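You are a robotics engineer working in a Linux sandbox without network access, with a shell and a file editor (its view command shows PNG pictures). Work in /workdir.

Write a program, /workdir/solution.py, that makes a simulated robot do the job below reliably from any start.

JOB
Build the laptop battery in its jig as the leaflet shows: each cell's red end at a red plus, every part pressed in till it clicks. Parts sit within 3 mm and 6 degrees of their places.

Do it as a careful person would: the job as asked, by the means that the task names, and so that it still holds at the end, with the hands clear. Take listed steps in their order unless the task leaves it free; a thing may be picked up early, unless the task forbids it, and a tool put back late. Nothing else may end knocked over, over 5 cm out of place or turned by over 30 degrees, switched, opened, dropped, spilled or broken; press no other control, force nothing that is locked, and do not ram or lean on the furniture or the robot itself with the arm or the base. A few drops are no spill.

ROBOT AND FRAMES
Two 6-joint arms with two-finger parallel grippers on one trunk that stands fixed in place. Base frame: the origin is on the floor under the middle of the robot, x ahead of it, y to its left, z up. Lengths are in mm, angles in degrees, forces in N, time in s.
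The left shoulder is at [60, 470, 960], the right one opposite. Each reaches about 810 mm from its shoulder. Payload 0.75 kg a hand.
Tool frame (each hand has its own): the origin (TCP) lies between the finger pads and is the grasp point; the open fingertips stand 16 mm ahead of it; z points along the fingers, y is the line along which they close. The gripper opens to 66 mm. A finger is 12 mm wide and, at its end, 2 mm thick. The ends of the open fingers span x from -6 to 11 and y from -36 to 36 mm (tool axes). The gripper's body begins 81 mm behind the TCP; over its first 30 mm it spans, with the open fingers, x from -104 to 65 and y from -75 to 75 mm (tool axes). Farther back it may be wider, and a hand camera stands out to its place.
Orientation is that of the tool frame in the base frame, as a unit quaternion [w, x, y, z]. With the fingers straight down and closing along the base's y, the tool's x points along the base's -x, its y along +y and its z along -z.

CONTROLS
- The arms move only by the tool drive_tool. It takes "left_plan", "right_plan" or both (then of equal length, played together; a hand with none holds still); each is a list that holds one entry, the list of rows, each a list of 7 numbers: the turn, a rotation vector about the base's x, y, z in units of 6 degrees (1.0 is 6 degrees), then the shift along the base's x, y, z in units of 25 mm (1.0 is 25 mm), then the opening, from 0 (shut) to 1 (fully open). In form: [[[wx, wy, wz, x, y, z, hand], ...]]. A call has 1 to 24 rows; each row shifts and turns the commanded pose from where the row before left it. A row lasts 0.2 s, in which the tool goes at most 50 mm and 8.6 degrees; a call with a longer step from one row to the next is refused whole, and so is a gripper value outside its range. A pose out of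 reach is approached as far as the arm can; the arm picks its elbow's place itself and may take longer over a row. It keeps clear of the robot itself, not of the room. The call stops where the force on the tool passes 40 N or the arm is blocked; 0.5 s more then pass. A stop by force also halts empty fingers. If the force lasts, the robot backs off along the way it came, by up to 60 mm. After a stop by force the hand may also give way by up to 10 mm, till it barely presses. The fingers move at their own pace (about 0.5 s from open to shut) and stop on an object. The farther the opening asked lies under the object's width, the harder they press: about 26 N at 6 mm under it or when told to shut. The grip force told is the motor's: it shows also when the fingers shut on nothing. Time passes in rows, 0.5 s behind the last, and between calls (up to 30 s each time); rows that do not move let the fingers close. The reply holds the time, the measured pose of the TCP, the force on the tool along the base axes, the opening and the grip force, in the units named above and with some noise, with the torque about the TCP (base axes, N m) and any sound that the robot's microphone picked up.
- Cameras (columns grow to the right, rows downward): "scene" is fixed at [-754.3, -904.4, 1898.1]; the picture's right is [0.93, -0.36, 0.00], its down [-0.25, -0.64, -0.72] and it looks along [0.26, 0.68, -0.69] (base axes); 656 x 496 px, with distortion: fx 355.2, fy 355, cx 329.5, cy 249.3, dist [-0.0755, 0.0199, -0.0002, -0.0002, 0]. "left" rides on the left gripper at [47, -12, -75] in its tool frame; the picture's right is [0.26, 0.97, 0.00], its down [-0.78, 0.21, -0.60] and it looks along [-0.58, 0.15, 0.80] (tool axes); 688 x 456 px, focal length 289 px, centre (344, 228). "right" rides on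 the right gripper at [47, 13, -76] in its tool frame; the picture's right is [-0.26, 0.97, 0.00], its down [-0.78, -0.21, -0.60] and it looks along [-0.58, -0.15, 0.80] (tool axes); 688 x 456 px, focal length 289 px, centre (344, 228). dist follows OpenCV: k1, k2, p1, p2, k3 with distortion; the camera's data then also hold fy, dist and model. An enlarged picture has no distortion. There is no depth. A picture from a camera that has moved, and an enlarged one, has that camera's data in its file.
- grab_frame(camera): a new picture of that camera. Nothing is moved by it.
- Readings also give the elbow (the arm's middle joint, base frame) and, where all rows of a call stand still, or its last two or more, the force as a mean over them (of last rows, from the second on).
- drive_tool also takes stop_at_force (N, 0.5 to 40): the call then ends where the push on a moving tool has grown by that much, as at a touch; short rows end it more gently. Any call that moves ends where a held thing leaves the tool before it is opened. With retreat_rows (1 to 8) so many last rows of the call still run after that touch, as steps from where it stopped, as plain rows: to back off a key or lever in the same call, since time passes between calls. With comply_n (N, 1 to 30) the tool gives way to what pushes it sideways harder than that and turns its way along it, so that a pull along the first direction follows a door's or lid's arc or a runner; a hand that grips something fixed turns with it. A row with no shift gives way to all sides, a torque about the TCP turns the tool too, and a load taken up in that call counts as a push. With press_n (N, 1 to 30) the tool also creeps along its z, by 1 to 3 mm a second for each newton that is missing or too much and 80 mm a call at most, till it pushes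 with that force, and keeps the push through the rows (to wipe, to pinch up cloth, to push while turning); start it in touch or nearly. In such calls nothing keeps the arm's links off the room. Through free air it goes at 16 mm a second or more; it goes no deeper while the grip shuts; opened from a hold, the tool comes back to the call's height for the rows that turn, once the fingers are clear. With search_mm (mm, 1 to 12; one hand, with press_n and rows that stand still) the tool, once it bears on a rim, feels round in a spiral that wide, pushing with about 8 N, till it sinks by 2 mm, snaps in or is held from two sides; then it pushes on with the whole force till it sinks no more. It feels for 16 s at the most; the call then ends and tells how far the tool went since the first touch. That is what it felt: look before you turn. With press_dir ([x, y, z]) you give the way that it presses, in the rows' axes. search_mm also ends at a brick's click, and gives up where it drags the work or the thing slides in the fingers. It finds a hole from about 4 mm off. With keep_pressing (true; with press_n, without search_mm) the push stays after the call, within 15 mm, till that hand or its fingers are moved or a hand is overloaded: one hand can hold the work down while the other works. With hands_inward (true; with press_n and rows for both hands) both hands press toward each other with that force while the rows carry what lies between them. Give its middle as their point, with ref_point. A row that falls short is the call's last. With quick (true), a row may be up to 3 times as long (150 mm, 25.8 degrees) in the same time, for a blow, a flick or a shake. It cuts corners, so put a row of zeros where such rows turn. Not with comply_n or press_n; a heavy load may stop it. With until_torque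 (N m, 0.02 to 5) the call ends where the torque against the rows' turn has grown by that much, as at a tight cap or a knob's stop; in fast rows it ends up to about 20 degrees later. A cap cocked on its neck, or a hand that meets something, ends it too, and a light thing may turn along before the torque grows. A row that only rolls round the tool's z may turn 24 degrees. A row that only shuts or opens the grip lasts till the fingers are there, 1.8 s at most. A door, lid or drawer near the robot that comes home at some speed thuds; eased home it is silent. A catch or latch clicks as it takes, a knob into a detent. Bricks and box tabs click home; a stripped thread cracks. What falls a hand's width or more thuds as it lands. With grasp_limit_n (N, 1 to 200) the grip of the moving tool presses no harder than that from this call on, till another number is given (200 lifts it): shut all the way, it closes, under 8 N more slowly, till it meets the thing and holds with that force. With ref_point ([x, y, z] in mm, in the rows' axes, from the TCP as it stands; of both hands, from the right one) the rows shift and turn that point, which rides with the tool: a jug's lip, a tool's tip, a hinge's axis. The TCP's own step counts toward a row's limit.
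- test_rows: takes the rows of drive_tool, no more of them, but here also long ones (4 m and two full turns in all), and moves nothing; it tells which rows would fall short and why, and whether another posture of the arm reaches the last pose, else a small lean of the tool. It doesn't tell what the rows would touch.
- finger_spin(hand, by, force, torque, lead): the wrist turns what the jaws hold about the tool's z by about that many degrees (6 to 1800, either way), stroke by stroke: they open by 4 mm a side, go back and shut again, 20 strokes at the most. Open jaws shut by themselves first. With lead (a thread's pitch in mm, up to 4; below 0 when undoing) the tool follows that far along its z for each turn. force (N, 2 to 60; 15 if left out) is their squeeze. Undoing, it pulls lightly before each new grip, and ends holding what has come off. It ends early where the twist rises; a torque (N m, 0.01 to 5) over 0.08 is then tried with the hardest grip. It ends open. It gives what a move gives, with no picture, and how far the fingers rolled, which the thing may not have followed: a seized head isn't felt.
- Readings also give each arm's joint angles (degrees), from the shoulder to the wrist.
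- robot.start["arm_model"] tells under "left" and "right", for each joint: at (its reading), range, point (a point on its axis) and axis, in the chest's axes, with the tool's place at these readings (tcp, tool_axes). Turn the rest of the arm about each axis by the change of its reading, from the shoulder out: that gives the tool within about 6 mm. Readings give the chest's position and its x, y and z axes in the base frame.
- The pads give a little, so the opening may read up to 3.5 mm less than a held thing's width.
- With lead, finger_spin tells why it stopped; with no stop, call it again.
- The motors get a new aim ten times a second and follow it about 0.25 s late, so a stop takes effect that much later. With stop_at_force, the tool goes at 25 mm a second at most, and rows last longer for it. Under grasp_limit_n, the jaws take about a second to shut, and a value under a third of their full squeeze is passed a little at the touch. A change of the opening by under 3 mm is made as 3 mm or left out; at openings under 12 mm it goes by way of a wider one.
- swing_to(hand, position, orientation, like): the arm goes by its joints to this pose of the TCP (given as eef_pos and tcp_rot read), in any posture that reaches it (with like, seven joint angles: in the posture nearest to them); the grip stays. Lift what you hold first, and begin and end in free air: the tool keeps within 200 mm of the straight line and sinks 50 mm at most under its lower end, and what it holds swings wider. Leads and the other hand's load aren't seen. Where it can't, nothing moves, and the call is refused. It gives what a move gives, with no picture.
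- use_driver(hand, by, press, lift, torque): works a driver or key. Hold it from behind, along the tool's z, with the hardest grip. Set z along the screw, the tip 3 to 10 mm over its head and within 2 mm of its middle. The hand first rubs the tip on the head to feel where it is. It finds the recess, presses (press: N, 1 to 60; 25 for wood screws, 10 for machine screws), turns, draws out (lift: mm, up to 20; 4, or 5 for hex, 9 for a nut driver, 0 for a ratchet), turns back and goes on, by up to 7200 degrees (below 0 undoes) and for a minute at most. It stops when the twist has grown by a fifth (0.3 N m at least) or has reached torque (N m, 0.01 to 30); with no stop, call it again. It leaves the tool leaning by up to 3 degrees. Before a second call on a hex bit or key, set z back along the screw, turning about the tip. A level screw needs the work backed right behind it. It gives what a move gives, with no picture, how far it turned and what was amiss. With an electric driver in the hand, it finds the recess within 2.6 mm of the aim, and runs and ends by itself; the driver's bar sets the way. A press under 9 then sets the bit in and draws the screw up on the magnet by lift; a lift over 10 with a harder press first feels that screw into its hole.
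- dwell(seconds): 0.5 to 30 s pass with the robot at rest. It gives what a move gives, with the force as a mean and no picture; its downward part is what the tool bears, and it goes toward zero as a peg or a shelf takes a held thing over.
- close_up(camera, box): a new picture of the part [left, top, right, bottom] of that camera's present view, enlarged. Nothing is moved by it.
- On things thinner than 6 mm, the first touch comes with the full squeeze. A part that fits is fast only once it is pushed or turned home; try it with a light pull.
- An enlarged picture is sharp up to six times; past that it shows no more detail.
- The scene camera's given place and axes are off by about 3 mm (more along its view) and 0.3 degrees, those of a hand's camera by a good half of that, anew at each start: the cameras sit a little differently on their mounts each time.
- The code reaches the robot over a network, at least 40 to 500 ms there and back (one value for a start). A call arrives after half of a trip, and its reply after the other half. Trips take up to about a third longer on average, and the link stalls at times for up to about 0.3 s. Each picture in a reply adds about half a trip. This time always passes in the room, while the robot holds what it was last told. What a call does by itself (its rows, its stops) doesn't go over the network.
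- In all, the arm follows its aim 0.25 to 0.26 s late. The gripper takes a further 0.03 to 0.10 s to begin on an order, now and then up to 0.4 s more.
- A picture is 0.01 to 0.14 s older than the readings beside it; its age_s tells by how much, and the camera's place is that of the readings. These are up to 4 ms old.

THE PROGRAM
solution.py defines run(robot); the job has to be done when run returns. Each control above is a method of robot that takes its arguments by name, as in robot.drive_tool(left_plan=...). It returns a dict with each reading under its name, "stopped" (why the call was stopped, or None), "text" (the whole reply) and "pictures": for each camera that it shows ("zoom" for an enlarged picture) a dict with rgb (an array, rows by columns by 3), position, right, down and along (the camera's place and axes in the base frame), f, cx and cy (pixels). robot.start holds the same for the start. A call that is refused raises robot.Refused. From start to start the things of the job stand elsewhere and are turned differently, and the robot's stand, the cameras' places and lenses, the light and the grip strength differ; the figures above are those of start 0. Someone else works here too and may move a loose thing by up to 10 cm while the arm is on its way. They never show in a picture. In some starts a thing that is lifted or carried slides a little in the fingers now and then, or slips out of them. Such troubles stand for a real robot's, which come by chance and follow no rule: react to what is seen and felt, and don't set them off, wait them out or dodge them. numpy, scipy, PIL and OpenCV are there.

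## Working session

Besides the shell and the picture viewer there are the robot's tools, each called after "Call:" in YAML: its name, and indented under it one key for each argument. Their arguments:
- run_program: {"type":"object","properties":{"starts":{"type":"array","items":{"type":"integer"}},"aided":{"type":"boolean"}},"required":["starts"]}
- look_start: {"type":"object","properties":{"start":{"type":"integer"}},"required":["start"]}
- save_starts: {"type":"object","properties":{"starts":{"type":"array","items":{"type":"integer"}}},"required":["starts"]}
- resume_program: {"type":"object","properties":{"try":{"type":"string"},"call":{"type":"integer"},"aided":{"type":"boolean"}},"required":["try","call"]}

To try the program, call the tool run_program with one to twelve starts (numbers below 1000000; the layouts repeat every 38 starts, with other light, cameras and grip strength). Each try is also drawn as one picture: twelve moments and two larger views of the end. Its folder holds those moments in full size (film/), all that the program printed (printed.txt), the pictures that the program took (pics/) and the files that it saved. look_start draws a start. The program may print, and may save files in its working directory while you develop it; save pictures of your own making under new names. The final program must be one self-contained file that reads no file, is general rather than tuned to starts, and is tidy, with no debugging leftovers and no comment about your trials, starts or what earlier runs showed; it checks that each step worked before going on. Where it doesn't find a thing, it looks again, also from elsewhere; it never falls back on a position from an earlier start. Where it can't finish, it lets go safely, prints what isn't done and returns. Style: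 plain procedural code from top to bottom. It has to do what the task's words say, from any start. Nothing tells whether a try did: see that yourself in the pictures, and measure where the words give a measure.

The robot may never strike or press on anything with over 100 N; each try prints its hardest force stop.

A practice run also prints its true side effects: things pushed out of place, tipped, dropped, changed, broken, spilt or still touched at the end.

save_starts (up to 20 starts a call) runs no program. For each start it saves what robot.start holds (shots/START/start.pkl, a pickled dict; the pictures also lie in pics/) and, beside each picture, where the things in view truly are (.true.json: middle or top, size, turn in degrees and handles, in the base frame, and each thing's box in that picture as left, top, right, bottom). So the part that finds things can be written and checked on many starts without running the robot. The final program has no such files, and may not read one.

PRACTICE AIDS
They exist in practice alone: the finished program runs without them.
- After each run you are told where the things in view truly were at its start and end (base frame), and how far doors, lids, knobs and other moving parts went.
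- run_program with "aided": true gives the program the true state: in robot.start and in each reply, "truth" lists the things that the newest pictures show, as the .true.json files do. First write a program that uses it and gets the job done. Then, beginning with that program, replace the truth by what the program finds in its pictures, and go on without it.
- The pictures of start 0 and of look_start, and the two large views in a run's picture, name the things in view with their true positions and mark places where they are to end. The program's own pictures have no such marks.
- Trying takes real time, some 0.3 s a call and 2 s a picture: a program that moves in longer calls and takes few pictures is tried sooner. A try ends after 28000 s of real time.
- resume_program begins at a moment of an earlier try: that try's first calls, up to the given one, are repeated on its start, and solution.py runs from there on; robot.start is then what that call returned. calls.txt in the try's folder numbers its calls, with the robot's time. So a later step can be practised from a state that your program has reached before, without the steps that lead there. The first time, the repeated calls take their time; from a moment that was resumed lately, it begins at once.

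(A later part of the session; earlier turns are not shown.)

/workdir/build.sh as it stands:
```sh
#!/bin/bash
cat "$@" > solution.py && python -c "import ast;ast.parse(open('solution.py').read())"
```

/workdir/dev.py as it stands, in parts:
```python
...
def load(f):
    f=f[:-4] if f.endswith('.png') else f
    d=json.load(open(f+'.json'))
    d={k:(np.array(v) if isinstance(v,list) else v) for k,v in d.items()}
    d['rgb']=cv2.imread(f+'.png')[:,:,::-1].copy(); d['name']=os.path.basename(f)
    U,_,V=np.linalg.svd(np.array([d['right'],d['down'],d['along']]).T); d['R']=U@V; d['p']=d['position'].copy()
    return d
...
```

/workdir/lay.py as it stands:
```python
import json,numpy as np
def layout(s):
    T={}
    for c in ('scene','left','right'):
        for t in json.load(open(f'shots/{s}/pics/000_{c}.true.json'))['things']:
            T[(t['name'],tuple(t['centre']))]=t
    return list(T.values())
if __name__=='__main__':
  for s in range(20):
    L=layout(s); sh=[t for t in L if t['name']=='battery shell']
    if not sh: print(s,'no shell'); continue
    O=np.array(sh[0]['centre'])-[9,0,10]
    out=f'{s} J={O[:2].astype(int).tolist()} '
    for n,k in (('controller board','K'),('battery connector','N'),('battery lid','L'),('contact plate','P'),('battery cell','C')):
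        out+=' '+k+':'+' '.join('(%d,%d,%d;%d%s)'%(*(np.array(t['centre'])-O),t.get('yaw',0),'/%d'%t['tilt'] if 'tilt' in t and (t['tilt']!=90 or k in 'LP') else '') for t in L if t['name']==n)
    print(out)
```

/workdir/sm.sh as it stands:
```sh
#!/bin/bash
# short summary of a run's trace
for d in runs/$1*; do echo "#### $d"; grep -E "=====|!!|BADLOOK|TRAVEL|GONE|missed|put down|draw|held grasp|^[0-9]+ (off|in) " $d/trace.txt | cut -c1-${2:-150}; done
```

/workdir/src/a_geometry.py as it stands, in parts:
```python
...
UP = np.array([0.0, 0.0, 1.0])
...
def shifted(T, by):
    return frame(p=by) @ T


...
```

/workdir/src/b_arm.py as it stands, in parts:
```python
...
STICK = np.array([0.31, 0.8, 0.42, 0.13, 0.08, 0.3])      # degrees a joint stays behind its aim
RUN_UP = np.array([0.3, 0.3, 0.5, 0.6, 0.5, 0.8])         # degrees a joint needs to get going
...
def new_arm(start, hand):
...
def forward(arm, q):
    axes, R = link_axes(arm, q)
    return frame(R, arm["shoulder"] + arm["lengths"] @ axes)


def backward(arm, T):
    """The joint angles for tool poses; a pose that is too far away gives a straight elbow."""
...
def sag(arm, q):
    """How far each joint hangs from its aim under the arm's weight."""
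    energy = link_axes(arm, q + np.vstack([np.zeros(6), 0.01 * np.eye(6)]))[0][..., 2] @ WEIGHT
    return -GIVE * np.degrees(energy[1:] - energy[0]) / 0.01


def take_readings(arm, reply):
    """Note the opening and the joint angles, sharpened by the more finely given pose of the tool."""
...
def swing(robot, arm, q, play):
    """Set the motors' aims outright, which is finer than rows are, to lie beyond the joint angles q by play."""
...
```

```bash
cd /workdir; ls runs | tail -5; ./sm.sh 021 170 | grep -v BADLOOK | head -150
```

```text
018_start7
019_start7
020_start7
021_start3
021_start7
#### runs/021_start3
51 off 354.3441158106261 0 0
65   !! [] stopped in row 18 (right hand): the held thing left the tool; the commanded pose is now the measured one right [  9.66 -54.54  68.93] [ 1.5  0.  -0.4]
66    held grasp share 0.29 seen 129 sur 6.6 paint -0.26/0.13 w 0.0 d [-1.09 12.93 -6.64] [-2.14  0.3   0.97] at [ 13.75 -56.22  69.09] true [37, -28, 11] 173.0/89
66    held grasp share 0.38 seen 110 sur 6.9 paint -0.28/0.25 w 0.0 d [-1.77 69.34  2.9 ] [7.59 0.52 5.6 ] at [  4.64 -50.83  67.08] true [37, -28, 11] 173.0/89
72 off 92.37483507329632 0 0
83   !! [] stopped in row 10 (right hand): the held thing left the tool; the commanded pose is now the measured one right [37.1  40.97 62.31] [2.7 3.  0.7]
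84    held grasp share 0.32 seen 159 sur 5.3 paint -0.08/0.23 w 0.0 d [-1.66 11.38 -1.76] [ -5.52  -1.49 -10.07] at [22.57 26.   78.58] true [42, 8, 12] -133.0/90
84    held grasp share 0.41 seen 71 sur 14.7 paint 0.19/0.25 w 0.0 d [   3.51 -110.55    3.52] [ 5.3   1.53 48.3 ] at [18.86 28.96 19.33] true [42, 8, 12] -133.0/90
89 off 61.65867327217672 0 0
153 in 0.9352646617046738
161 off 1.0868741970840752 0 0
174   !! ['heard: snap'] None right [21.68  0.25 21.1 ] [ 0.5 -2.1 13.7]
179 off 2.168116457456884 1 1
179 ========= controller [22.  0. 12.] cpu 42 t 417.5
184 off 242.50469786270813 0 0
251 in 0.9054336102149471
253   !! ['heard: snap'] None right [36.92 -1.82 15.04] [3.3 1.  9.7]
259 off 0.9320830208891422 1 0
259 ========= connector [37.   0.  11.5] cpu 51 t 580.1
263 off 144.51332975951138 0 0
291 in 2.830598879909404
295   !! ['heard: snap'] None right [ -5.06 -35.16  11.88] [ 1.1 -0.2 16.8]
301 off 2.68914992615163 1 0
323 off 0.6661251565894095 1 1
323 ========= plate [ -4.5 -35.5  12. ] cpu 59 t 675.0
327 off 262.92544912874706 0 0
353 in 6.530097420479895
368 in 5.953255806128389
380    held grasp share 0.89 seen 123 sur 2.7 paint 0.15/0.17 w 3.1 d [-0.7  20.39  0.15] [ 0.58 -0.06 -1.28] at [-4.74 36.12 18.09] true [-5, 37, 18] -91.0/16
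380 in 10.701243142064426
391 in 1.0065282444641026
396 off 1.597880206361831 0 0
406   !! ['heard: snap'] None right [-4.45 36.3  21.77] [ 2.2  2.7 11.7]
413 off 1.6535069907732776 1 1
413 ========= plate [-4.5 35.5 12. ] cpu 73 t 813.9
421 off 251.69822122949813 0 0
451 in 1.5455410700312826
456 off 2.628324778365625 0 0
466   !! ['heard: snap'] None right [  6.03 -69.74  21.2 ] [ 0.6 -1.6 16.3]
473 off 1.324770814056939 1 1
473 ========= cell [  6.5 -71.   12. ] cpu 80 t 937.8
480 off 216.24611780777673 0 0
510 in 0.9532847380147168
518 off 1.0338088415817466 0 0
528   !! ['heard: snap'] None right [ 5.99  1.56 21.24] [-1.2 -2.1 13.9]
533 off 1.1396967439675776 1 1
533 ========= cell [ 6.5  0.  12. ] cpu 91 t 1068.9
541 off 182.37545673616293 0 0
570 in 0.9322894003707544
575 off 2.966396690455679 0 0
589   !! ['heard: snap'] None right [ 4.97 72.63 21.2 ] [ 1.5  2.5 17.5]
594 off 1.0705641463833133 1 1
594 ========= cell [ 6.5 71.  12. ] cpu 101 t 1189.2
601 off 405.9204534401836 0 0
633    held grasp share 0.72 seen 120 sur 3.0 paint 0.62/0.78 w 17.0 d [ 0.13 -2.15 -0.23] [ 1.47  0.35 -4.96] at [-16.05 -68.22  22.69] true [-16, -70, 19] -90.0/17
633 in 6.892405873634729
688 in 2.221082144155517
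693 off 1.2985566252120988 0 0
702   !! ['heard: snap'] None right [-16.93 -71.18  21.44] [ 1.3  0.4 10.1]
709 off 1.2572631465160975 1 1
709 ========= cell [-15.5 -71.   12. ] cpu 117 t 1426.3
717 off 407.9664824331031 0 0
743 in 1.0080017757261184
751 off 1.7447971129299713 0 0
760   !! ['heard: snap'] None right [-15.45   0.32  21.4 ] [-1.4 -1.1 13.6]
767 off 1.4412399877427196 1 1
767 ========= cell [-15.5   0.   12. ] cpu 128 t 1552.0
776 off 300.3446980659139 0 0
799 in 0.6603219781898056
807 off 1.1782069989709096 0 0
821   !! ['heard: snap'] None right [-14.9   71.03  21.05] [-4.6 -4.3 17.5]
826 off 1.1035225705643306 1 1
826 ========= cell [-15.5  71.   12. ] cpu 137 t 1674.7
831 off 219.02708843829106 0 0
855 in 4.206261830078539
864 in 4.075254578150244
873 in 4.339542063687915
882 in 4.104331668090661
885 put down [ 98.07 -35.13  21.78]
893 off 100.90342726436255 0 0
917 in 2.4966508079290186
921   !! ['heard: snap'] None right [ -0.22 -30.22  16.89] [-0.8 -1.5 16.9]
927 off 0.5427144352954654 1 0
927 ========= lid [ 0.   0.  18.5] cpu 152 t 1840.0
#### runs/021_start7
57 off 134.85010170040664 0 0
99 in 2.319331945806756
101   !! ['heard: snap'] None left [22.23 32.82 14.65] [-0.2  2.3  9.7]
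107 off 0.7360698960102422 1 0
107 ========= controller [22.  0. 12.] cpu 67 t 339.2
211 off 391.3967551140262 0 0
264 in 1.5159887833642878
266   !! ['heard: snap'] None left [36.51 -0.31 12.04] [ 2.7 -1.1 11.2]
272 off 0.7157009880951557 1 0
272 ========= connector [37.   0.  11.5] cpu 182 t 917.9
281 off 143.88019926816241 0 0
302 in 1.9672251570470987
305   !! ['heard: snap'] None right [  5.7  -35.46  10.07] [ 0.8  3.1 13.4]
311 off 0.8834747230636589 1 0
311 ========= plate [ -4.5 -35.5  12. ] cpu 189 t 999.3
315 off 263.13333080083606 0 0
341 in 2.464920116253548
344   !! ['heard: snap'] None right [-14.65  35.27  12.97] [-3.9 -7.  14.3]
353 off 0.6225268867878511 1 0
353 ========= plate [-4.5 35.5 12. ] cpu 196 t 1092.3
357 off 243.40446453562376 0 0
379 in 1.6063071803471605
388 off 1.6376261440224658 0 0
402   !! ['heard: snap'] None right [  6.93 -71.67  20.82] [-1.9 -2.  20.4]
409 off 4.249619389878878 1 1
419   !! [] stopped in row 3 (right hand): the held thing left the tool; the commanded pose is now the measured one right [  7.19 -66.15  30.97] [1.8 0.4 0.2]
420    held grasp share 1.00 seen 45 sur 3.4 paint 0.34/0.26 w 0.0 d [-0.03 -7.12  0.39] [0.06 0.87 2.72] at [  8.2  -68.57  27.88] true [7, -71, 12] -90.0/180
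424    held grasp share 0.74 seen 50 sur 17.6 paint 0.37/0.28 w 0.0 d [ -0.16 -12.44   1.52] [5.13 1.07 7.22] at [  7.29 -69.22  37.52] true [7, -71, 12] -90.0/180
424    held grasp share 1.00 seen 53 sur 6.2 paint 0.48/0.33 w 0.0 d [ 0.12  0.52 -1.18] [ 4.98  0.85 20.51] at [  7.08 -69.31  24.22] true [7, -71, 12] -90.0/180
432 in 1.8515350313564327
442 off 2.791844229104347 0 0
462 off 1.1639258051969763 0 1
482 off 1.1021251080929537 0 2
502 off 1.0989972537364077 0 3
502 ========= cell [  6.5 -71.   12. ] cpu 220 t 1369.1
510 off 180.81951181314108 0 0
531 in 2.829327964592454
536 off 2.319091865763264 0 0
545   !! ['heard: snap'] None left [ 4.99  0.79 21.14] [ 3.  -2.9 12.2]
552 off 3.8108894393059805 1 1
572 off 0.9080368446524362 1 2
572 ========= cell [ 6.5  0.  12. ] cpu 232 t 1509.0
576 off 117.95278304780655 0 0
598 in 1.1717896347097814
603 off 2.678683632535684 0 0
611   !! ['heard: snap'] None left [ 5.9  73.12 20.8 ] [ 4.6 -3.5 11.1]
616 off 0.8540408513121035 1 1
616 ========= cell [ 6.5 71.  12. ] cpu 242 t 1589.2
620 off 405.72861870715747 0 0
646 in 0.8158755592996437
654 off 1.9760021789383153 0 0
664   !! ['heard: snap'] None right [-15.59 -70.75  21.42] [-1.7 -0.9 16. ]
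669 off 1.1090314205820349 1 1
669 ========= cell [-15.5 -71.   12. ] cpu 252 t 1702.2
677 off 278.655015242986 0 0
699 in 1.1709591292773993
704 off 1.5189617010139527 0 0
715   !! ['heard: snap'] None left [-17.16   0.9   21.03] [-0.5  2.4 12.8]
723 off 1.3597549846876242 1 1
723 ========= cell [-15.5   0.   12. ] cpu 263 t 1813.9
728 off 244.41844787082331 0 0
749 in 1.37453590172001
756 off 0.5456109662556646 0 0
764   !! ['heard: snap'] None left [-17.1   70.29  20.6 ] [-2.6  1.9 12.1]
```

```bash
cd /workdir; grep -h "settle" runs/021_start7/trace.txt | head -120 | cut -c1-100; python lay.py | head -60
```

```text
63        settle [ 0.02 -0.15  0.06 -0.17 -0.29  0.51]
80        settle [-0.02 -0.12  0.19  0.67 -0.48  1.82]
82        settle [-0.25  0.09 -0.08 -0.08  0.68 -0.73]
96        settle [-0.03 -0.18 -0.01  0.25 -0.08  0.18]
219        settle [-0.35  0.07  0.13 -1.54 -0.98 -0.79]
221        settle [ 0.33  0.31 -0.18  0.03 -0.47 -0.22]
238        settle [-0.13 -0.18  0.01 -0.61 -0.45  0.98]
240        settle [-0.04  0.07 -0.09  0.31  0.86 -0.21]
255        settle [-0.08 -0.2  -0.22  0.18 -0.23  1.43]
257        settle [-0.13  0.09  0.09  0.27  0.55 -0.1 ]
259        settle [-0.06  0.02  0.26  0.39  0.51 -0.01]
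261        settle [ 0.14  0.04 -0.26  0.31 -0.51 -0.1 ]
287        settle [ 0.24  0.05 -0.   -0.35 -0.39 -0.08]
297        settle [ 0.24 -0.02  0.02  0.16  0.8   1.59]
299        settle [-0.07 -0.14 -0.04 -0.28  0.14  0.19]
321        settle [-0.06  0.08 -0.06 -0.11  0.03 -0.48]
332        settle [ 0.21 -0.13 -0.03  0.99  0.45  1.91]
334        settle [-0.16  0.1   0.17 -0.52 -0.3  -0.74]
336        settle [ 0.27 -0.03  0.07 -0.09  0.43  1.1 ]
338        settle [ 0.16 -0.16 -0.09  0.71 -0.31  0.29]
364        settle [ 0.24  0.21 -0.09 -0.84  0.66 -0.8 ]
366        settle [-0.01  0.08  0.41  0.43 -0.22 -0.07]
376        settle [-0.    0.05  0.03  0.3  -0.01  0.73]
393        settle [ 0.03 -0.18 -0.1   0.65  0.55  0.85]
395        settle [ 0.17 -0.03  0.14  0.04 -0.66 -0.05]
416        settle [-0.03 -0.06  0.21 -0.27  0.39  0.62]
427        settle [-0.05  0.11  0.2   0.96 -0.19  0.91]
429        settle [ 0.12 -0.31 -0.11  0.   -0.12 -0.12]
447        settle [0.17 0.06 0.17 0.28 0.38 0.87]
467        settle [ 0.13 -0.04  0.03  0.01  0.24  1.11]
487        settle [-0.08 -0.23 -0.14  0.51  0.26  0.75]
516        settle [-0.13  0.02  0.1  -0.17  0.74 -0.04]
526        settle [ 0.29  0.17  0.02 -0.07  0.96 -0.48]
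528        settle [ 0.2  -0.03 -0.01 -0.16 -0.34 -0.53]
541        settle [-0.03 -0.39 -0.18  0.11  0.28  1.06]
557        settle [-0.22 -0.19  0.05 -0.13 -0.11  1.2 ]
582        settle [-0.08  0.01  0.23 -0.48  0.36  0.32]
591        settle [ 0.24  0.04 -0.07 -0.73 -0.04 -0.11]
593        settle [-0.11 -0.17 -0.13  0.47  0.46 -0.1 ]
595        settle [ 0.    0.26  0.15  0.24 -0.08 -0.36]
608        settle [-0.01  0.04 -0.24  0.22  0.05  0.15]
626        settle [ 0.09  0.04 -0.06 -0.7   0.61 -0.96]
628        settle [ 0.12  0.12 -0.22 -0.2  -0.55 -0.31]
639        settle [-0.38  0.18  0.16  0.34  0.67  0.02]
641        settle [ 0.12 -0.15 -0.37  0.06 -0.69  0.51]
643        settle [-0.04  0.01  0.06 -0.13 -0.25  0.34]
659        settle [ 0.02 -0.07  0.16  0.17  0.48  0.82]
684        settle [ 0.11  0.16  0.1  -0.06  0.61 -0.19]
694        settle [ 0.04  0.08  0.12 -0.37  0.48 -0.64]
696        settle [ 0.23  0.14 -0.03  0.05 -0.35  0.28]
709        settle [-0.24 -0.11 -0.05  0.72  0.4   0.75]
711        settle [ 0.21 -0.14  0.03 -0.13 -0.53  0.35]
734        settle [ 0.06  0.19 -0.06 -1.24  0.87 -1.35]
736        settle [ 0.17  0.09 -0.01 -0.34  0.06 -0.11]
746        settle [ 0.33  0.17 -0.07 -0.15  0.04  0.15]
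761        settle [ 0.07 -0.26 -0.09 -0.04 -0.36  0.5 ]
780        settle [-0.17 -0.13  0.11  0.33  0.35  1.42]
790        settle [-0.2  -0.12 -0.01 -0.13  0.5   0.34]
792        settle [ 0.02 -0.05 -0.08 -0.43  0.15 -0.12]
0 J=[468, 72]  K:(-86,-309,2;-52) N:(-102,-169,5;149) L:(128,-185,7;-95/0) P:(-40,-175,9;-90/0) (-40,-225,9;-90/0) C:(2,421,1;149/24) (0,270,9;90/0) (53,366,1;3/0) (-102,192,9;84/0) (0,180,9;-90/0) (105,163,9;22/0)
1 J=[418, 122]  K:(-26,-355,-1;84/91) N:(87,-305,5;-76) L:(185,-34,7;106/0) P:(-40,-175,9;-90/0) (-40,-225,9;-90/0) C:(-94,353,1;-11/0) (0,270,9;90/0) (17,358,1;103/0) (-95,167,9;146/0) (0,180,9;-90/0) (64,175,9;-54/0)
2 J=[368, -78]  K:(-75,-351,-6;8) N:(-26,-318,5;166) L:(203,-84,6;-72/7) P:(-40,-175,9;-90/0) (-40,-225,9;-90/0) C:(-39,362,1;118/0) (0,270,9;90/0) (68,363,1;-61/0) (-50,180,9;90/0) (0,180,9;-90/0) (131,180,9;-139/0)
3 J=[418, -128]  K:(102,-286,2;-161) N:(89,-213,5;42) L:(166,-49,7;-65/0) P:(-40,-175,9;-90/0) (-40,-225,9;-90/0) C:(-99,335,6;113/11) (0,270,9;90/0) (15,368,1;-113/0) (-50,180,9;90/0) (0,180,9;-90/0) (90,167,9;-27/0)
4 J=[418, -128]  K:(106,-200,2;97) N:(-54,-352,-3;-164) L:(166,-31,7;92/0) P:(-40,-175,9;-90/0) (-40,-225,9;-90/0) C:(-92,296,9;-157/0) (0,270,9;90/0) (50,270,9;-90/0) (-99,118,9;-31/0) (0,180,9;-90/0) (75,151,9;96/0)
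5 J=[418, -128]  K:(118,-235,2;-52) N:(-67,-7,5;-14) L:(182,-25,7;-135/0) P:(-40,-175,9;-90/0) (-40,-225,9;-90/0) C:(-97,283,9;175/0) (0,270,9;90/0) (79,306,9;-15/0) (-81,171,9;-64/0) (0,180,9;-90/0) (50,180,9;-90/0)
6 J=[418, -128]  K:(144,-223,2;141) N:(-123,-19,0;-102/180) L:(207,46,5;-93/10) P:(-40,-175,9;-90/0) (-40,-225,9;-90/0) C:(-50,270,9;-90/0) (0,270,9;90/0) (61,362,1;-166/0) (-133,189,1;89/77) (0,180,9;-90/0) (91,175,9;-81/0)
7 J=[368, 22]  K:(-68,-93,2;83) N:(-79,-367,-3;-67) L:(124,14,7;-100/0) P:(-40,-175,9;-90/0) (-40,-225,9;-90/0) C:(-83,305,9;-90/0) (0,270,9;90/0) (50,270,9;-90/0) (-99,144,9;-58/179) (0,180,9;-90/0) (50,180,9;-90/0)
8 J=[418, 22]  K:(-108,-135,1;-84/121) N:(-70,39,5;117) L:(163,-107,7;89/0) P:(-40,-175,9;-90/0) (-40,-225,9;-90/0) C:(-52,363,1;-124/0) (6,314,10;71/5) (123,277,9;-100/3) (-97,174,9;56/0) (0,180,9;-90/0) (78,168,9;147/72)
9 J=[418, -28]  K:(-107,-136,2;-65/104) N:(-116,-289,2;137/79) L:(183,-144,7;56/0) P:(-40,-175,9;-90/0) (-40,-225,9;-90/0) C:(-98,265,9;-80/0) (0,270,9;90/0) (74,338,6;61/10) (-79,184,9;78/0) (0,180,9;-90/0) (78,164,9;-73/0)
10 J=[418, -128]  K: N:(-91,64,5;-171) L:(202,-56,6;126/5) P:(-40,-225,9;-90/0) C:(-50,270,9;-90/0) (0,270,9;90/0) (50,270,9;-90/0) (-91,182,9;-40/0) (0,180,9;-90/0) (111,107,9;-65/0)
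11 J=[418, 22]  K:(133,-206,2;-124) N:(-102,-217,5;36) L:(119,85,7;98/0) P:(-40,-175,9;-90/0) (-40,-225,9;-90/0) C:(-54,367,1;152/0) (0,270,9;90/0) (77,354,1;9/0) (-50,180,9;90/0) (0,180,9;-90/0) (50,180,9;-90/0)
12 J=[418, -28]  K:(-97,-308,2;85) N:(-52,-116,5;83) L:(169,-187,7;39/0) P:(-40,-175,9;-90/0) (-40,-225,9;-90/0) C:(-118,408,1;-170/149) (0,270,9;90/0) (58,336,6;140/13) (-50,180,9;90/0) (0,180,9;-90/0) (50,180,9;-90/0)
13 J=[418, -28]  K:(-82,-143,2;89) N:(135,-197,5;120) L:(173,172,7;133/0) P:(-40,-175,9;-90/0) (-40,-225,9;-90/0) C:(-44,328,8;76/13) (0,270,9;90/0) (34,358,1;-35/0) (-73,176,9;165/0) (0,180,9;-90/0) (50,180,9;-90/0)
14 J=[368, 22]  K:(0,-336,-2;-13/101) N:(-66,-15,5;13) L:(129,-165,7;-91/0) P:(-40,-175,9;-90/0) (-40,-225,9;-90/0) C:(-34,367,1;149/0) (0,270,9;90/0) (50,270,9;-90/0) (-50,180,9;90/0) (0,180,9;-90/0) (62,173,9;14/0)
15 J=[418, -28]  K:(122,-286,2;4) N:(-110,-257,4;-63/113) L:(111,-103,7;91/0) P:(-40,-175,9;-90/0) (-40,-225,9;-90/0) C:(-83,317,9;71/0) (-42,360,1;57/22) (69,339,6;50/11) (-50,180,9;90/0) (0,180,9;-90/0) (93,182,9;-108/0)
16 J=[368, 72]  K:(-79,-15,2;74) N:(95,-274,5;-26) L:(199,121,6;110/7) P:(-40,-175,9;-90/0) (-40,-225,9;-90/0) C:(-101,369,1;101/0) (0,270,9;90/0) (12,363,1;-85/0) (-50,180,9;90/0) (0,180,9;-90/0) (80,166,9;141/0)
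17 J=[418, 22]  K:(139,-224,2;-81) N:(-86,-97,5;170) L:(158,125,7;96/0) P:(-40,-175,9;-90/0) (-40,-225,9;-90/0) C:(-100,262,9;10/0) (0,270,9;90/0) (59,322,9;110/15) (-90,144,9;-122/0) (0,180,9;-90/0) (50,180,9;-90/0)
18 J=[468, 22]  K:(121,-282,2;-31) N:(-88,-289,5;-98) L:(172,161,7;66/0) P:(-40,-175,9;-90/0) (-40,-225,9;-90/0) C:(-72,261,9;-145/0) (0,270,9;90/0) (54,365,1;106/0) (-97,166,9;50/0) (0,180,9;-90/0) (50,180,9;-90/0)
19 J=[418, -28]  K:(115,-196,2;-100) N:(-123,-134,-3;-116) L:(172,133,7;-122/0) P:(-40,-175,9;-90/0) (-40,-225,9;-90/0) C:(-78,349,5;110/93) (0,270,9;90/0) (32,363,1;100/0) (-97,221,9;-91/0) (0,180,9;-90/0) (50,180,9;-90/0)
```

```bash
cd /workdir; awk '$1>=327 && $1<=395' runs/021_start3/trace.txt | cut -c1-190; awk '$1>=280 && $1<=296' runs/021_start3/trace.txt | cut -c1-190
```

```text
327        look r [ 15.  27. 103.  11.  67. -66.] share 0.82 seen 1502 sur 1.5 [-0.1   0.01  0.03 -0.3  -0.23 -0.39] 
327    seen plate share 0.80 seen 227 sur 0.8 paint 0.71/1.00 [   8.05   -5.84   89.31  -40.12 -223.63    9.09] true [-40, -225, 9] -90.0/0
327 off 262.92544912874706 0 0
327 PLAN plate [ -40.12 -223.63    9.09] 0.1 r w4 tip[0, 0, 1] a[0.0, 0.0, -1.0]
330        look r [ 11.  15. 124.  20.  40.   4.] share 0.87 seen 660 sur 0.7 [-0.01  0.07  0.02 -0.04  0.13 -0.03] 
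330    pick share 0.78 seen 137 sur 5.4 paint 0.60/0.95 [ -40.15 -224.83    9.09] true [-40, -225, 9] -90.0/0
333        settle [-0.17  0.16 -0.17 -0.35 -0.59 -0.87]
337        look r [ 13.  16. 123.  18.  39.   6.] share 0.82 seen 599 sur 1.3 [ 0.01  0.01  0.01 -0.01  0.22  0.05] 
337    held first_grasp share 0.81 seen 121 sur 0.2 paint 0.33/0.47 w 3.1 d [-0.58  0.1  -0.02] [-0.3  -0.04 -0.12] at [ -38.65 -224.52   40.13] true [-39, -224, 40] -90.0/7
337 PLAN plate [ -38.65 -224.52   40.13] 0.5 r w4 tip[0, 1, 0] a[-0.0, 0.0, -1.0]
341        look r [  45.   42.   77.    6.   59. -133.] share 0.73 seen 1478 sur 0.6 [ 0.02 -0.04 -0.05  0.05 -0.08 -0.06] 
341    held first_grasp share 0.87 seen 123 sur 0.6 paint 0.23/0.35 w 3.1 d [-1.36 -0.02 -0.44] [-0.12  0.07 -0.13] at [-4.7  35.73 30.55] true [-5, 36, 31] 90.0/2
341        shell share 0.71 seen 1332 sur 0.2 [-0.01  0.01  0.05 -0.04 -0.05 -0.04]
344        settle [ 0.59 -0.69 -0.45  4.46  0.97  6.33]
346        settle [ 0.03 -0.4   0.16  2.92 -1.23  5.23]
348        settle [ 0.24 -0.32 -0.37  1.8  -0.22  2.49]
350        settle [-0.56  0.75  0.56 -7.03  0.68 -8.8 ]
351      lower want [0.  0.  4.5] is [-0.63  0.77  0.72 -7.13  0.39  1.48] F [-8.2 -7.9  9.1]
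352      lower want [ 0.   0.  -1.5] is [-0.48  0.68  0.61 -6.15  0.7  -0.21] F [-5.1 -5.8 12.1]
353        look r [  45.   44.   78.    7.   57. -133.] share 0.73 seen 1434 sur 4.5 [ 0.03  0.02 -0.03  0.12  0.28 -0.14] 
353    held first_grasp share 0.85 seen 115 sur 1.5 paint 0.28/0.18 w 3.1 d [-1.72  1.7  -0.45] [-0.17  0.01 -0.26] at [-10.9   35.93  11.99] true [-11, 36, 12] 90.0/1
353 in 6.530097420479895
354 PLAN plate [-10.53  37.32  33.93] 0.7 r w4 tip[0, 1, 0] a[-0.0, -0.0, -1.0]
356        look r [  44.   42.   77.    8.   60. -134.] share 0.77 seen 1449 sur 2.0 [-0.03 -0.   -0.01  0.05  0.2  -0.11] 
356    held first_grasp share 0.90 seen 123 sur 1.5 paint 0.23/0.35 w 3.1 d [-1.6   2.04 -0.6 ] [-0.23  0.07 -0.16] at [-5.68 34.3  31.79] true [-6, 35, 32] 90.0/1
356        shell share 0.75 seen 1326 sur 0.1 [-0.01  0.01  0.01  0.    0.16  0.01]
359        settle [ 0.32 -0.59 -0.37  4.13  0.27  6.59]
361        settle [ 0.4  -0.41 -0.16  1.97  0.06  3.69]
363        settle [ 0.12 -0.37  0.28  2.22 -0.22  3.91]
365        settle [ 0.14 -0.42 -0.1   2.28 -0.49  3.44]
366      lower want [0.  0.  4.5] is [ 0.13  0.07 -0.13 -0.12  0.2   5.58] F [ 3.1  0.  16.7]
367      lower want [ 0.   0.  -1.5] is [ 0.2  -0.03 -0.12  0.1   0.46  5.27] F [-1.3 -4.3 22.3]
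368        look r [  44.   44.   76.    9.   59. -134.] share 0.75 seen 1302 sur 23.5 [ 0.02  0.02  0.05  0.52  0.27 -0.34] 
368    held first_grasp share 0.65 seen 109 sur 1.9 paint 0.26/0.24 w 3.1 d [-1.61  1.18 -1.01] [-0.05 -0.19 -0.21] at [-4.7  36.15 17.64] true [-4, 36, 18] 89.0/18
368 in 5.953255806128389
369 PLAN plate [-5.66 36.38 33.14] 0.7 r w4 tip[0, 1, 0] a[-0.0, -0.0, -1.0]
372        look r [46. 43. 75.  4. 61. 50.] share 0.76 seen 1590 sur 3.0 [ 0.03 -0.03 -0.02 -0.3   0.42 -0.14] 
372    held first_grasp share 0.67 seen 127 sur 3.3 paint 0.39/0.29 w 3.1 d [-1.23  3.11 -1.29] [ 0.21 -0.3  -0.24] at [-5.29 34.   31.98] true [-6, 35, 33] -91.0/18
372        shell share 0.77 seen 1397 sur 0.1 [ 0.   -0.01  0.02 -0.05  0.13  0.02]
375        settle [ 0.16 -0.03 -0.26  0.84  0.01  0.96]
377        settle [-0.16 -0.02  0.16  0.21 -0.2   0.29]
378      lower want [-0.   0.7  5.5] is [-0.34  0.11  0.24  0.24  0.33  5.57] F [0.8 0.6 3.1]
379      lower want [-0.   0.7  2. ] is [-0.29  0.06  0.25  0.3   0.25  5.06] F [ 0.4 -1.   7.1]
380        look r [46. 44. 76.  2. 58. 51.] share 0.79 seen 1425 sur 0.3 [-0.01 -0.01 -0.02 -0.    0.09 -0.01] 
380    held first_grasp share 0.62 seen 121 sur 2.8 paint 0.42/0.24 w 3.1 d [-1.17  2.49 -1.05] [ 0.55 -0.33 -0.15] at [-4.66 35.83 16.97] true [-5, 37, 18] -91.0/16
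380    held grasp share 0.89 seen 123 sur 2.7 paint 0.15/0.17 w 3.1 d [-0.7  20.39  0.15] [ 0.58 -0.06 -1.28] at [-4.74 36.12 18.09] true [-5, 37, 18] -91.0/16
380 in 10.701243142064426
381 PLAN plate [-4.49 37.17 36.19] 1.2 r w4 tip[0, 0, -1] a[-0.0, -0.3, -0.9]
383        look r [ 52.  37.  90. -19.  43.  71.] share 0.81 seen 1700 sur 2.1 [ 0.03  0.01  0.04 -0.23  0.32 -0.16] 
383    held first_grasp share 0.88 seen 122 sur 0.1 paint 0.17/0.06 w 3.1 d [-0.18 -0.21  0.09] [-0.1  0.1 -0. ] at [-5.2  32.81 29.72] true [-6, 33, 30] -90.0/2
383        shell share 0.80 seen 1561 sur 0.0 [-0.01 -0.    0.01 -0.01  0.05  0.  ]
386        settle [ 0.12 -0.16  0.08 -0.23  0.84  0.73]
388        settle [ 0.07  0.18  0.16 -0.23 -0.21  0.41]
389      lower want [ 0.  -0.7  6. ] is [ 0.14  0.17  0.26 -0.8  -0.6   5.82] F [0.5 2.  3. ]
390      lower want [ 0.  -0.7  3. ] is [ 0.17  0.12  0.38 -0.22 -0.76  3.22] F [1.2 3.1 2.5]
391        look r [ 52.  39.  90. -19.  41.  71.] share 0.80 seen 1425 sur 13.1 [-0.    0.03  0.03  0.31 -0.36  0.18] 
391    held first_grasp share 0.91 seen 116 sur 0.1 paint 0.16/0.11 w 3.1 d [0.08 0.46 0.07] [ 0.16  0.02 -0.04] at [-5.32 35.09 14.97] true [-5, 35, 15] -90.0/1
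391 in 1.0065282444641026
282        settle [ 0.34 -0.7  -0.35  3.61  0.22  5.41]
284        settle [ 0.13 -0.28  0.37  2.15 -0.27  2.63]
286        settle [-0.3   0.79 -0.08 -4.09  0.06 -5.72]
288        settle [-0.03  0.05 -0.03 -2.13 -0.5  -2.44]
289      lower want [0.  0.  4.5] is [-0.    0.21  0.02 -2.57 -0.45  2.86] F [ 0.1 -0.7  4.7]
290      lower want [ 0.   0.  -1.5] is [ 0.16  0.03  0.2  -1.56 -0.19  1.11] F [-3.6 -5.1 10.5]
291        look r [  39.   36.   93.    8.   50. -141.] share 0.76 seen 1752 sur 3.4 [ 0.03 -0.   -0.04 -0.11 -0.22 -0.18] 
291    held first_grasp share 0.72 seen 108 sur 2.8 paint 0.26/0.24 w 3.1 d [-2.03  2.81 -0.92] [-0.23  0.01 -0.32] at [ -6.21 -35.33  13.5 ] true [-6, -35, 14] 90.0/5
291 in 2.830598879909404
292      push 5.0 tip [ -5.66 -35.2   13.48] F [ 0.5 -0.4 10.9]
293      push 9.5 tip [ -5.54 -35.05  13.29] F [ 2.2  0.3 15.1]
294      push 14.0 tip [ -5.49 -35.06  13.1 ] F [ 4.3  1.9 16.2]
295   !! ['heard: snap'] None right [ -5.06 -35.16  11.88] [ 1.1 -0.2 16.8]
295      push 18.5 tip [ -5.06 -35.16  11.88] F [ 1.1 -0.2 16.8]
```

```bash
cd /workdir; awk '$1>=51 && $1<=120' runs/021_start3/trace.txt | cut -c1-190; sed -n 340,352p runs/021_start3/calls.txt | cut -c1-300
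```

```text
51        look r [-13.  20. 122.  69.  32. 136.] share 0.82 seen 764 sur 6.5 [ 0.14 -0.02 -0.19  1.47 -0.5   0.85] 
51    seen controller share 0.89 seen 358 sur 0.7 paint 0.90/1.00 [ -81.55   58.69   83.83  102.01 -285.99    2.36] true [102, -286, 2] -161.0/90
51 evidence 4.520083123302087
51 off 354.3441158106261 0 0
51 PLAN controller [ 102.01 -285.99    2.36] 6.0 r w18 tip[2, 0, 0] a[1.0, -0.0, 0.0] | l w5 tip[0, 33, 4] a[-0.0, -0.7, -0.7] @[-96, 44, 65]
55        look r [  4.  35.  91.   8.  54. -14.] share 1.00 seen 112 sur 0.4 [-0.    0.06 -0.02  0.08 -0.12  0.02] 
55    pick share 0.97 seen 188 sur 0.4 paint 0.89/0.84 [ 101.81 -286.13    2.01] true [102, -286, 2] -161.0/90
58        settle [ 0.06 -0.14  0.11  0.33 -0.86  0.49]
60        settle [ 0.12 -0.1  -0.2  -0.26 -0.19 -0.03]
64        look r [  4.  36.  91.   8.  54. -13.] share 0.95 seen 74 sur 0.2 [ 0.01  0.02 -0.   -0.01 -0.03  0.17] 
64    held first_grasp share 0.94 seen 282 sur 0.3 paint 0.88/0.79 w 17.0 d [-0.06 -0.09  0.01] [-0.37 -0.12  0.18] at [ 102.7  -283.04   30.16] true [103, -283, 31] -162.0/90
64 PLAN controller [ 102.7  -283.04   30.16] 5.6 r w18 tip[2, 2, 0] a[1.0, 0.0, -0.0] | l w5 tip[0, 33, 4] a[-0.0, -0.7, -0.7] @[-96, 44, 65]
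65   !! [] stopped in row 18 (right hand): the held thing left the tool; the commanded pose is now the measured one right [  9.66 -54.54  68.93] [ 1.5  0.  -0.4]
66        look r [26. 29. 98. 34. 51. 35.] share 0.69 seen 972 sur 2.0 [ 0.    0.04  0.06 -0.46  0.11 -0.21] 
66    held first_grasp share 0.14 seen 95 sur 1.8 paint -0.30/0.18 w 0.0 d [-0.18 -0.85  1.38] [-0.76  0.17  0.06] at [ 12.53 -56.16  70.22] true [37, -28, 11] 173.0/89
66    held grasp share 0.29 seen 129 sur 6.6 paint -0.26/0.13 w 0.0 d [-1.09 12.93 -6.64] [-2.14  0.3   0.97] at [ 13.75 -56.22  69.09] true [37, -28, 11] 173.0/89
66    held grasp share 0.38 seen 110 sur 6.9 paint -0.28/0.25 w 0.0 d [-1.77 69.34  2.9 ] [7.59 0.52 5.6 ] at [  4.64 -50.83  67.08] true [37, -28, 11] 173.0/89
70        look r [26. 17. 98. 24. 56. 99.] share 0.84 seen 922 sur 0.4 [ 0.05 -0.03 -0.02  0.17  0.13 -0.03] 
70    seen controller share 0.94 seen 126 sur 0.7 paint 0.87/0.82 [ 74.4   74.4  -78.18  36.99 -27.48   8.25] true [37, -28, 11] 173.0/89
70 evidence 1.873788878173185
72        look r [ 44.  26.  99. -12.  44.  98.] share 0.78 seen 1033 sur 2.7 [ 0.08  0.02  0.03  0.16  0.53 -0.1 ] 
72    seen controller share 0.93 seen 362 sur 3.9 paint 0.91/0.82 [ 69.77  74.27 -81.58  37.15 -27.9   10.69] true [37, -28, 11] 173.0/89
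72 evidence 3.8602801671832476
72 off 92.37483507329632 0 0
72 PLAN controller [ 37.15 -27.9   10.69] 6.3 r w18 tip[4, 25, 0] a[1.0, 0.3, 0.0] | l w5 tip[0, -33, 4] a[0.0, 0.7, -0.7] @[-94, 44, 65]
75        look r [36. 41. 77.  3. 57. 47.] share 0.81 seen 746 sur 0.3 [-0.   -0.   -0.03  0.1  -0.09 -0.  ] 
75    pick share 0.95 seen 190 sur 0.3 paint 0.83/0.63 [ 36.92 -27.98  10.98] true [37, -28, 11] 173.0/89
78        settle [ 0.21  0.18  0.06 -0.68  0.04  0.57]
82        look r [36. 42. 77.  3. 56. 46.] share 0.81 seen 710 sur 3.3 [-0.03  0.02  0.04  0.12 -0.13  0.08] 
82    held first_grasp share 0.94 seen 166 sur 0.4 paint 0.81/0.58 w 17.0 d [ 0.21 -0.35  0.06] [-0.55 -0.01  0.12] at [ 35.58 -27.25  38.49] true [36, -27, 39] 173.0/89
82 PLAN controller [ 35.58 -27.25  38.49] 5.8 r w18 tip[3, 25, 0] a[1.0, 0.3, -0.0] | l w5 tip[0, -33, 4] a[0.0, 0.7, -0.7] @[-98, 224, 65]
83   !! [] stopped in row 10 (right hand): the held thing left the tool; the commanded pose is now the measured one right [37.1  40.97 62.31] [2.7 3.  0.7]
84        look r [42. 40. 74.  7. 55.  3.] share 0.71 seen 826 sur 0.3 [-0.04  0.03 -0.03 -0.07 -0.04  0.08] 
84    held first_grasp share 0.19 seen 98 sur 3.0 paint -0.31/0.24 w 0.0 d [ 0.77 -2.85  0.8 ] [1.43 0.65 1.34] at [17.19 24.69 66.23] true [42, 8, 12] -133.0/90
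84    held grasp share 0.32 seen 159 sur 5.3 paint -0.08/0.23 w 0.0 d [-1.66 11.38 -1.76] [ -5.52  -1.49 -10.07] at [22.57 26.   78.58] true [42, 8, 12] -133.0/90
84    held grasp share 0.41 seen 71 sur 14.7 paint 0.19/0.25 w 0.0 d [   3.51 -110.55    3.52] [ 5.3   1.53 48.3 ] at [18.86 28.96 19.33] true [42, 8, 12] -133.0/90
87        look r [42. 36. 63.  5. 79. 45.] share 0.79 seen 1247 sur 0.1 [-0.02 -0.03 -0.02  0.09 -0.06  0.02] 
87    seen controller share 0.90 seen 138 sur 1.4 paint 0.84/0.68 [-97.98  49.02 108.78  41.05   8.87  15.97] true [42, 8, 12] -133.0/90
87 evidence 2.2834407177440044
89        look r [22. 54. 53. 39. 87. 58.] share 0.80 seen 860 sur 2.5 [ 0.01  0.02  0.08 -0.51 -0.32  0.03] 
89    seen controller share 0.94 seen 320 sur 5.8 paint 0.86/0.75 [-99.39  45.25 107.34  42.01   8.17  11.84] true [42, 8, 12] -133.0/90
89 evidence 3.5691603885762646
89 off 61.65867327217672 0 0
89 PLAN controller [42.01  8.17 11.84] 6.7 r w18 tip[4, -25, 0] a[1.0, -0.3, 0.0] | l w5 tip[0, 34, 4] a[-0.0, -0.5, -0.9] @[-97, 134, 65]
93        look r [38. 43. 74. 10. 53. -8.] share 0.75 seen 841 sur 1.7 [0.01 0.06 0.08 0.29 0.01 0.05] 
93    pick share 0.96 seen 157 sur 0.2 paint 0.78/0.53 [41.91  8.21 12.03] true [42, 8, 12] -133.0/90
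96        settle [ 0.04 -0.1  -0.2  -0.34 -0.78  0.65]
100        look r [39. 44. 73.  9. 53. -7.] share 0.79 seen 733 sur 0.5 [ 0.    0.04  0.02 -0.04 -0.03  0.04] 
100    held first_grasp share 0.95 seen 169 sur 0.1 paint 0.81/0.61 w 17.0 d [ 0.6  -0.24  0.09] [-0.11  0.06  0.1 ] at [41.27  7.08 39.61] true [42, 7, 40] -133.0/90
100 PLAN controller [41.27  7.08 39.61] 6.1 r w18 tip[4, -25, 0] a[1.0, -0.3, 0.0] | l w5 tip[0, 34, 4] a[-0.0, -0.5, -0.9] @[-98, 224, 65]
103        look r [ 67.  44.  73. -21.  38. 130.] share 0.81 seen 431 sur 4.4 [ 0.14  0.03  0.05  0.1   0.83 -0.53] 
103    held first_grasp share 0.93 seen 167 sur 0.2 paint 0.82/0.63 w 17.0 d [ 0.26 -0.46 -0.  ] [-0.13 -0.03  0.39] at [-97.21 223.62  64.89] true [-97, 223, 65] 142.0/61
107        look l [ -23.   20.  135.  -94.   57. -107.] share 0.91 seen 33 sur 0.3 [ 0.04 -0.04  0.04  0.38  0.26 -0.22] BADLOOK
107    offer share 0.83 seen 161 sur 0.8 paint 0.40/0.56 [-0.31  1.03  0.41 -0.55 -0.28 -0.17] [-97.2  223.01  65.14] true [-97, 223, 65] 142.0/61
109        look l [ -27.   24.  133.  -99.   56. -106.] share 0.96 seen 28 sur 0.2 [ 0.01 -0.04  0.05  0.46  0.14  0.  ] BADLOOK
109    offer share 0.81 seen 183 sur 0.8 paint 0.40/0.56 [-0.47  0.88  0.45 -0.47 -0.44 -0.31] [-97.14 222.86  64.99] true [-97, 223, 65] 142.0/61
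112        settle [-0.46  0.03 -0.3  -0.45 -0.12  0.27]
120        look l [ -32.   27.  131. -104.   54. -104.] share 1.00 seen 63 sur 0.1 [ 0.01 -0.02  0.03  0.29  0.08  0.01] 
120    held first_grasp share 0.92 seen 156 sur 0.2 paint 0.37/0.38 w 3.7 d [-0.3   1.22 -0.32] [ 0.47 -0.02 -0.58] at [-96.99 223.49  64.36] true [-97, 223, 64] 142.0/61
120 PLAN controller [-96.99 223.49  64.36] 5.3 l w5 tip[0, 33, 3] a[0.0, -0.5, -0.9] | r w5 tip[0, 0, 3] a[0.0, 0.7, -0.7] @[-104, 34, 65]
340 716.4 s drive_tool
341 716.5 s grab_frame
342 718.5 s drive_tool
343 719.4 s swing_to
344 720.3 s swing_to
345 721.2 s swing_to
346 722.1 s swing_to
347 723.0 s swing_to
348 723.9 s swing_to
349 724.9 s swing_to
350 725.8 s swing_to
351 726.6 s swing_to
352 727.5 s swing_to
```

```bash
cd /workdir; ls shots | head -30 | tr '\n' ' '; ls; python - <<'E'
import pickle
s=pickle.load(open('shots/3/start.pkl','rb'))
print(s['arm_model']['right'])
E
cat runs/021_start3/printed.txt | head
```

```text
0 1 10 11 12 13 14 15 16 17 18 19 2 3 4 5 6 7 8 9 NOTES.md
ba0.py
ba1.pkl
ba1.py
ba2.pkl
ba2.py
ba3.pkl
ba3.py
build.sh
cams0.pkl
col.py
dev.py
fing.py
fing2.py
fing3.pkl
fing3.py
fing4.pkl
fing4.py
fric.pkl
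geo.py
inst.pkl
kin.py
lay.py
lib.py
mdl.py
mont.py
pics
plot.py
pm.py
pm2.py
pm3.py
runs
shots
sm.sh
solution.py
src
src_bak1
start0
t1.py
t10.py
t11.py
t12.py
t13.py
t14.py
t15.py
t16.py
t17.py
t18.py
t19.py
t2.py
t20.py
t21.py
t22.py
t3.py
t4.py
t5.py
t6.py
t7.py
t8.py
t9.py
x1.py
x2.py
x3.py
x4.py
x5.py
x6.py
xc.py
{'at': [39.67, 3.81, 0.0, 87.33, 0.1, 90.12, 39.5], 'range': [[-175.0, 175.0], [-104.0, 70.0], [0.0, 0.0], [2.0, 178.0], [-175.0, 175.0], [-105.0, 126.0], [-175.0, 175.0]], 'point': [[60.0, -470.0, -48.1], [60.0, -470.0, 0.0], [60.0, -470.0, 0.0], [121.1, -419.4, 295.4], [275.0, -291.7, 291.4], [351.9, -227.9, 289.4], [350.1, -229.2, 184.7]], 'axis': [[0.0, 0.0, 1.0], [-0.6383, 0.7697, 0.0], [0.0, 0.0, 0.0], [-0.6383, 0.7697, 0.0], [0.7696, 0.6382, -0.0198], [-0.6383, 0.7698, 0.0017], [-0.018, -0.0127, -0.9998]], 'slides': [False, False, False, False, False, False, False], 'tcp': [348.4, -230.4, 89.7], 'tool_axes': [[-0.9999, -0.0019, 0.0172], [-0.0022, 0.9999, -0.0126], [-0.0172, -0.0127, -0.9998]]}
The battery is built.
```

```bash
cd /workdir; cat > xe.py <<'E'


import pickle
def trace(*a): pass
def run(robot):
    np.set_printoptions(suppress=True,precision=2,linewidth=200)
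    start=pickle.load(open('/workdir/shots/3/start.pkl','rb'))
    arms=[new_arm(start,h) for h in('right','left')]
    for a,o in zip(arms,arms[::-1]):
        a['other']=o; take_readings(a,robot.start); a['opening']=0.0 if a['hand']=='right' else 66
    arm=arms[0]
    print(arm['q'])
    q0=arm['q'].copy()
    class S:
        Refused=robot.Refused
        def swing_to(s,**k):
            s.r=robot.swing_to(**k); return s.r
    sp=S()
    for j6 in (q0[5],q0[5]+45,50):
        T=forward(arm,np.r_[q0[:5],j6]); goal=shifted(T,-3*UP); onward=shifted(T,-10*UP)
        q=backward(arm,goal); step=(backward(arm,onward)-q)*9/7
        sides=np.where(step<0,-1,1); via=q-sides*np.maximum(np.abs(step),RUN_UP); trim=np.zeros(6)
        swing(sp,arm,backward(arm,shifted(T,10*UP)),0)
        print('j6',j6,'step',step,'sag',sag(arm,q))
        for gain in (0.9,0.6,0.6,0.5):
            swing(sp,arm,via,trim-sides*STICK); print(' trim',trim,'via',arm['q']-via,end=' ')
            swing(sp,arm,q,trim+sides*STICK); print('goal',arm['q']-q,arm['force'],end=' ')
            t=sp.r['text']
            before=arm['q']-q
            take_readings(arm,robot.dwell(seconds=1)); print('later',arm['q']-q-before)
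            trim=trim+gain*(q-arm['q'])
        print(t)
E
./build.sh src/a*.py src/b*.py xe.py
```

```text
Exp 019: plate gripped by faces (width reads 2.9, grip 33 N), seat = (-4.5,+-35.5,12); detent starts 1 mm above seat; 'heard: snap' at ~8 N in-grip push (joint-space via swing_to works in contact). swing_to is Refused when aim out of reach.
xc.py = experiment harness (Spy robot, say, keep, true, begin).
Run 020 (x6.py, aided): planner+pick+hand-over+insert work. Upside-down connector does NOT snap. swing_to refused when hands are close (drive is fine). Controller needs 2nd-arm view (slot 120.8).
```

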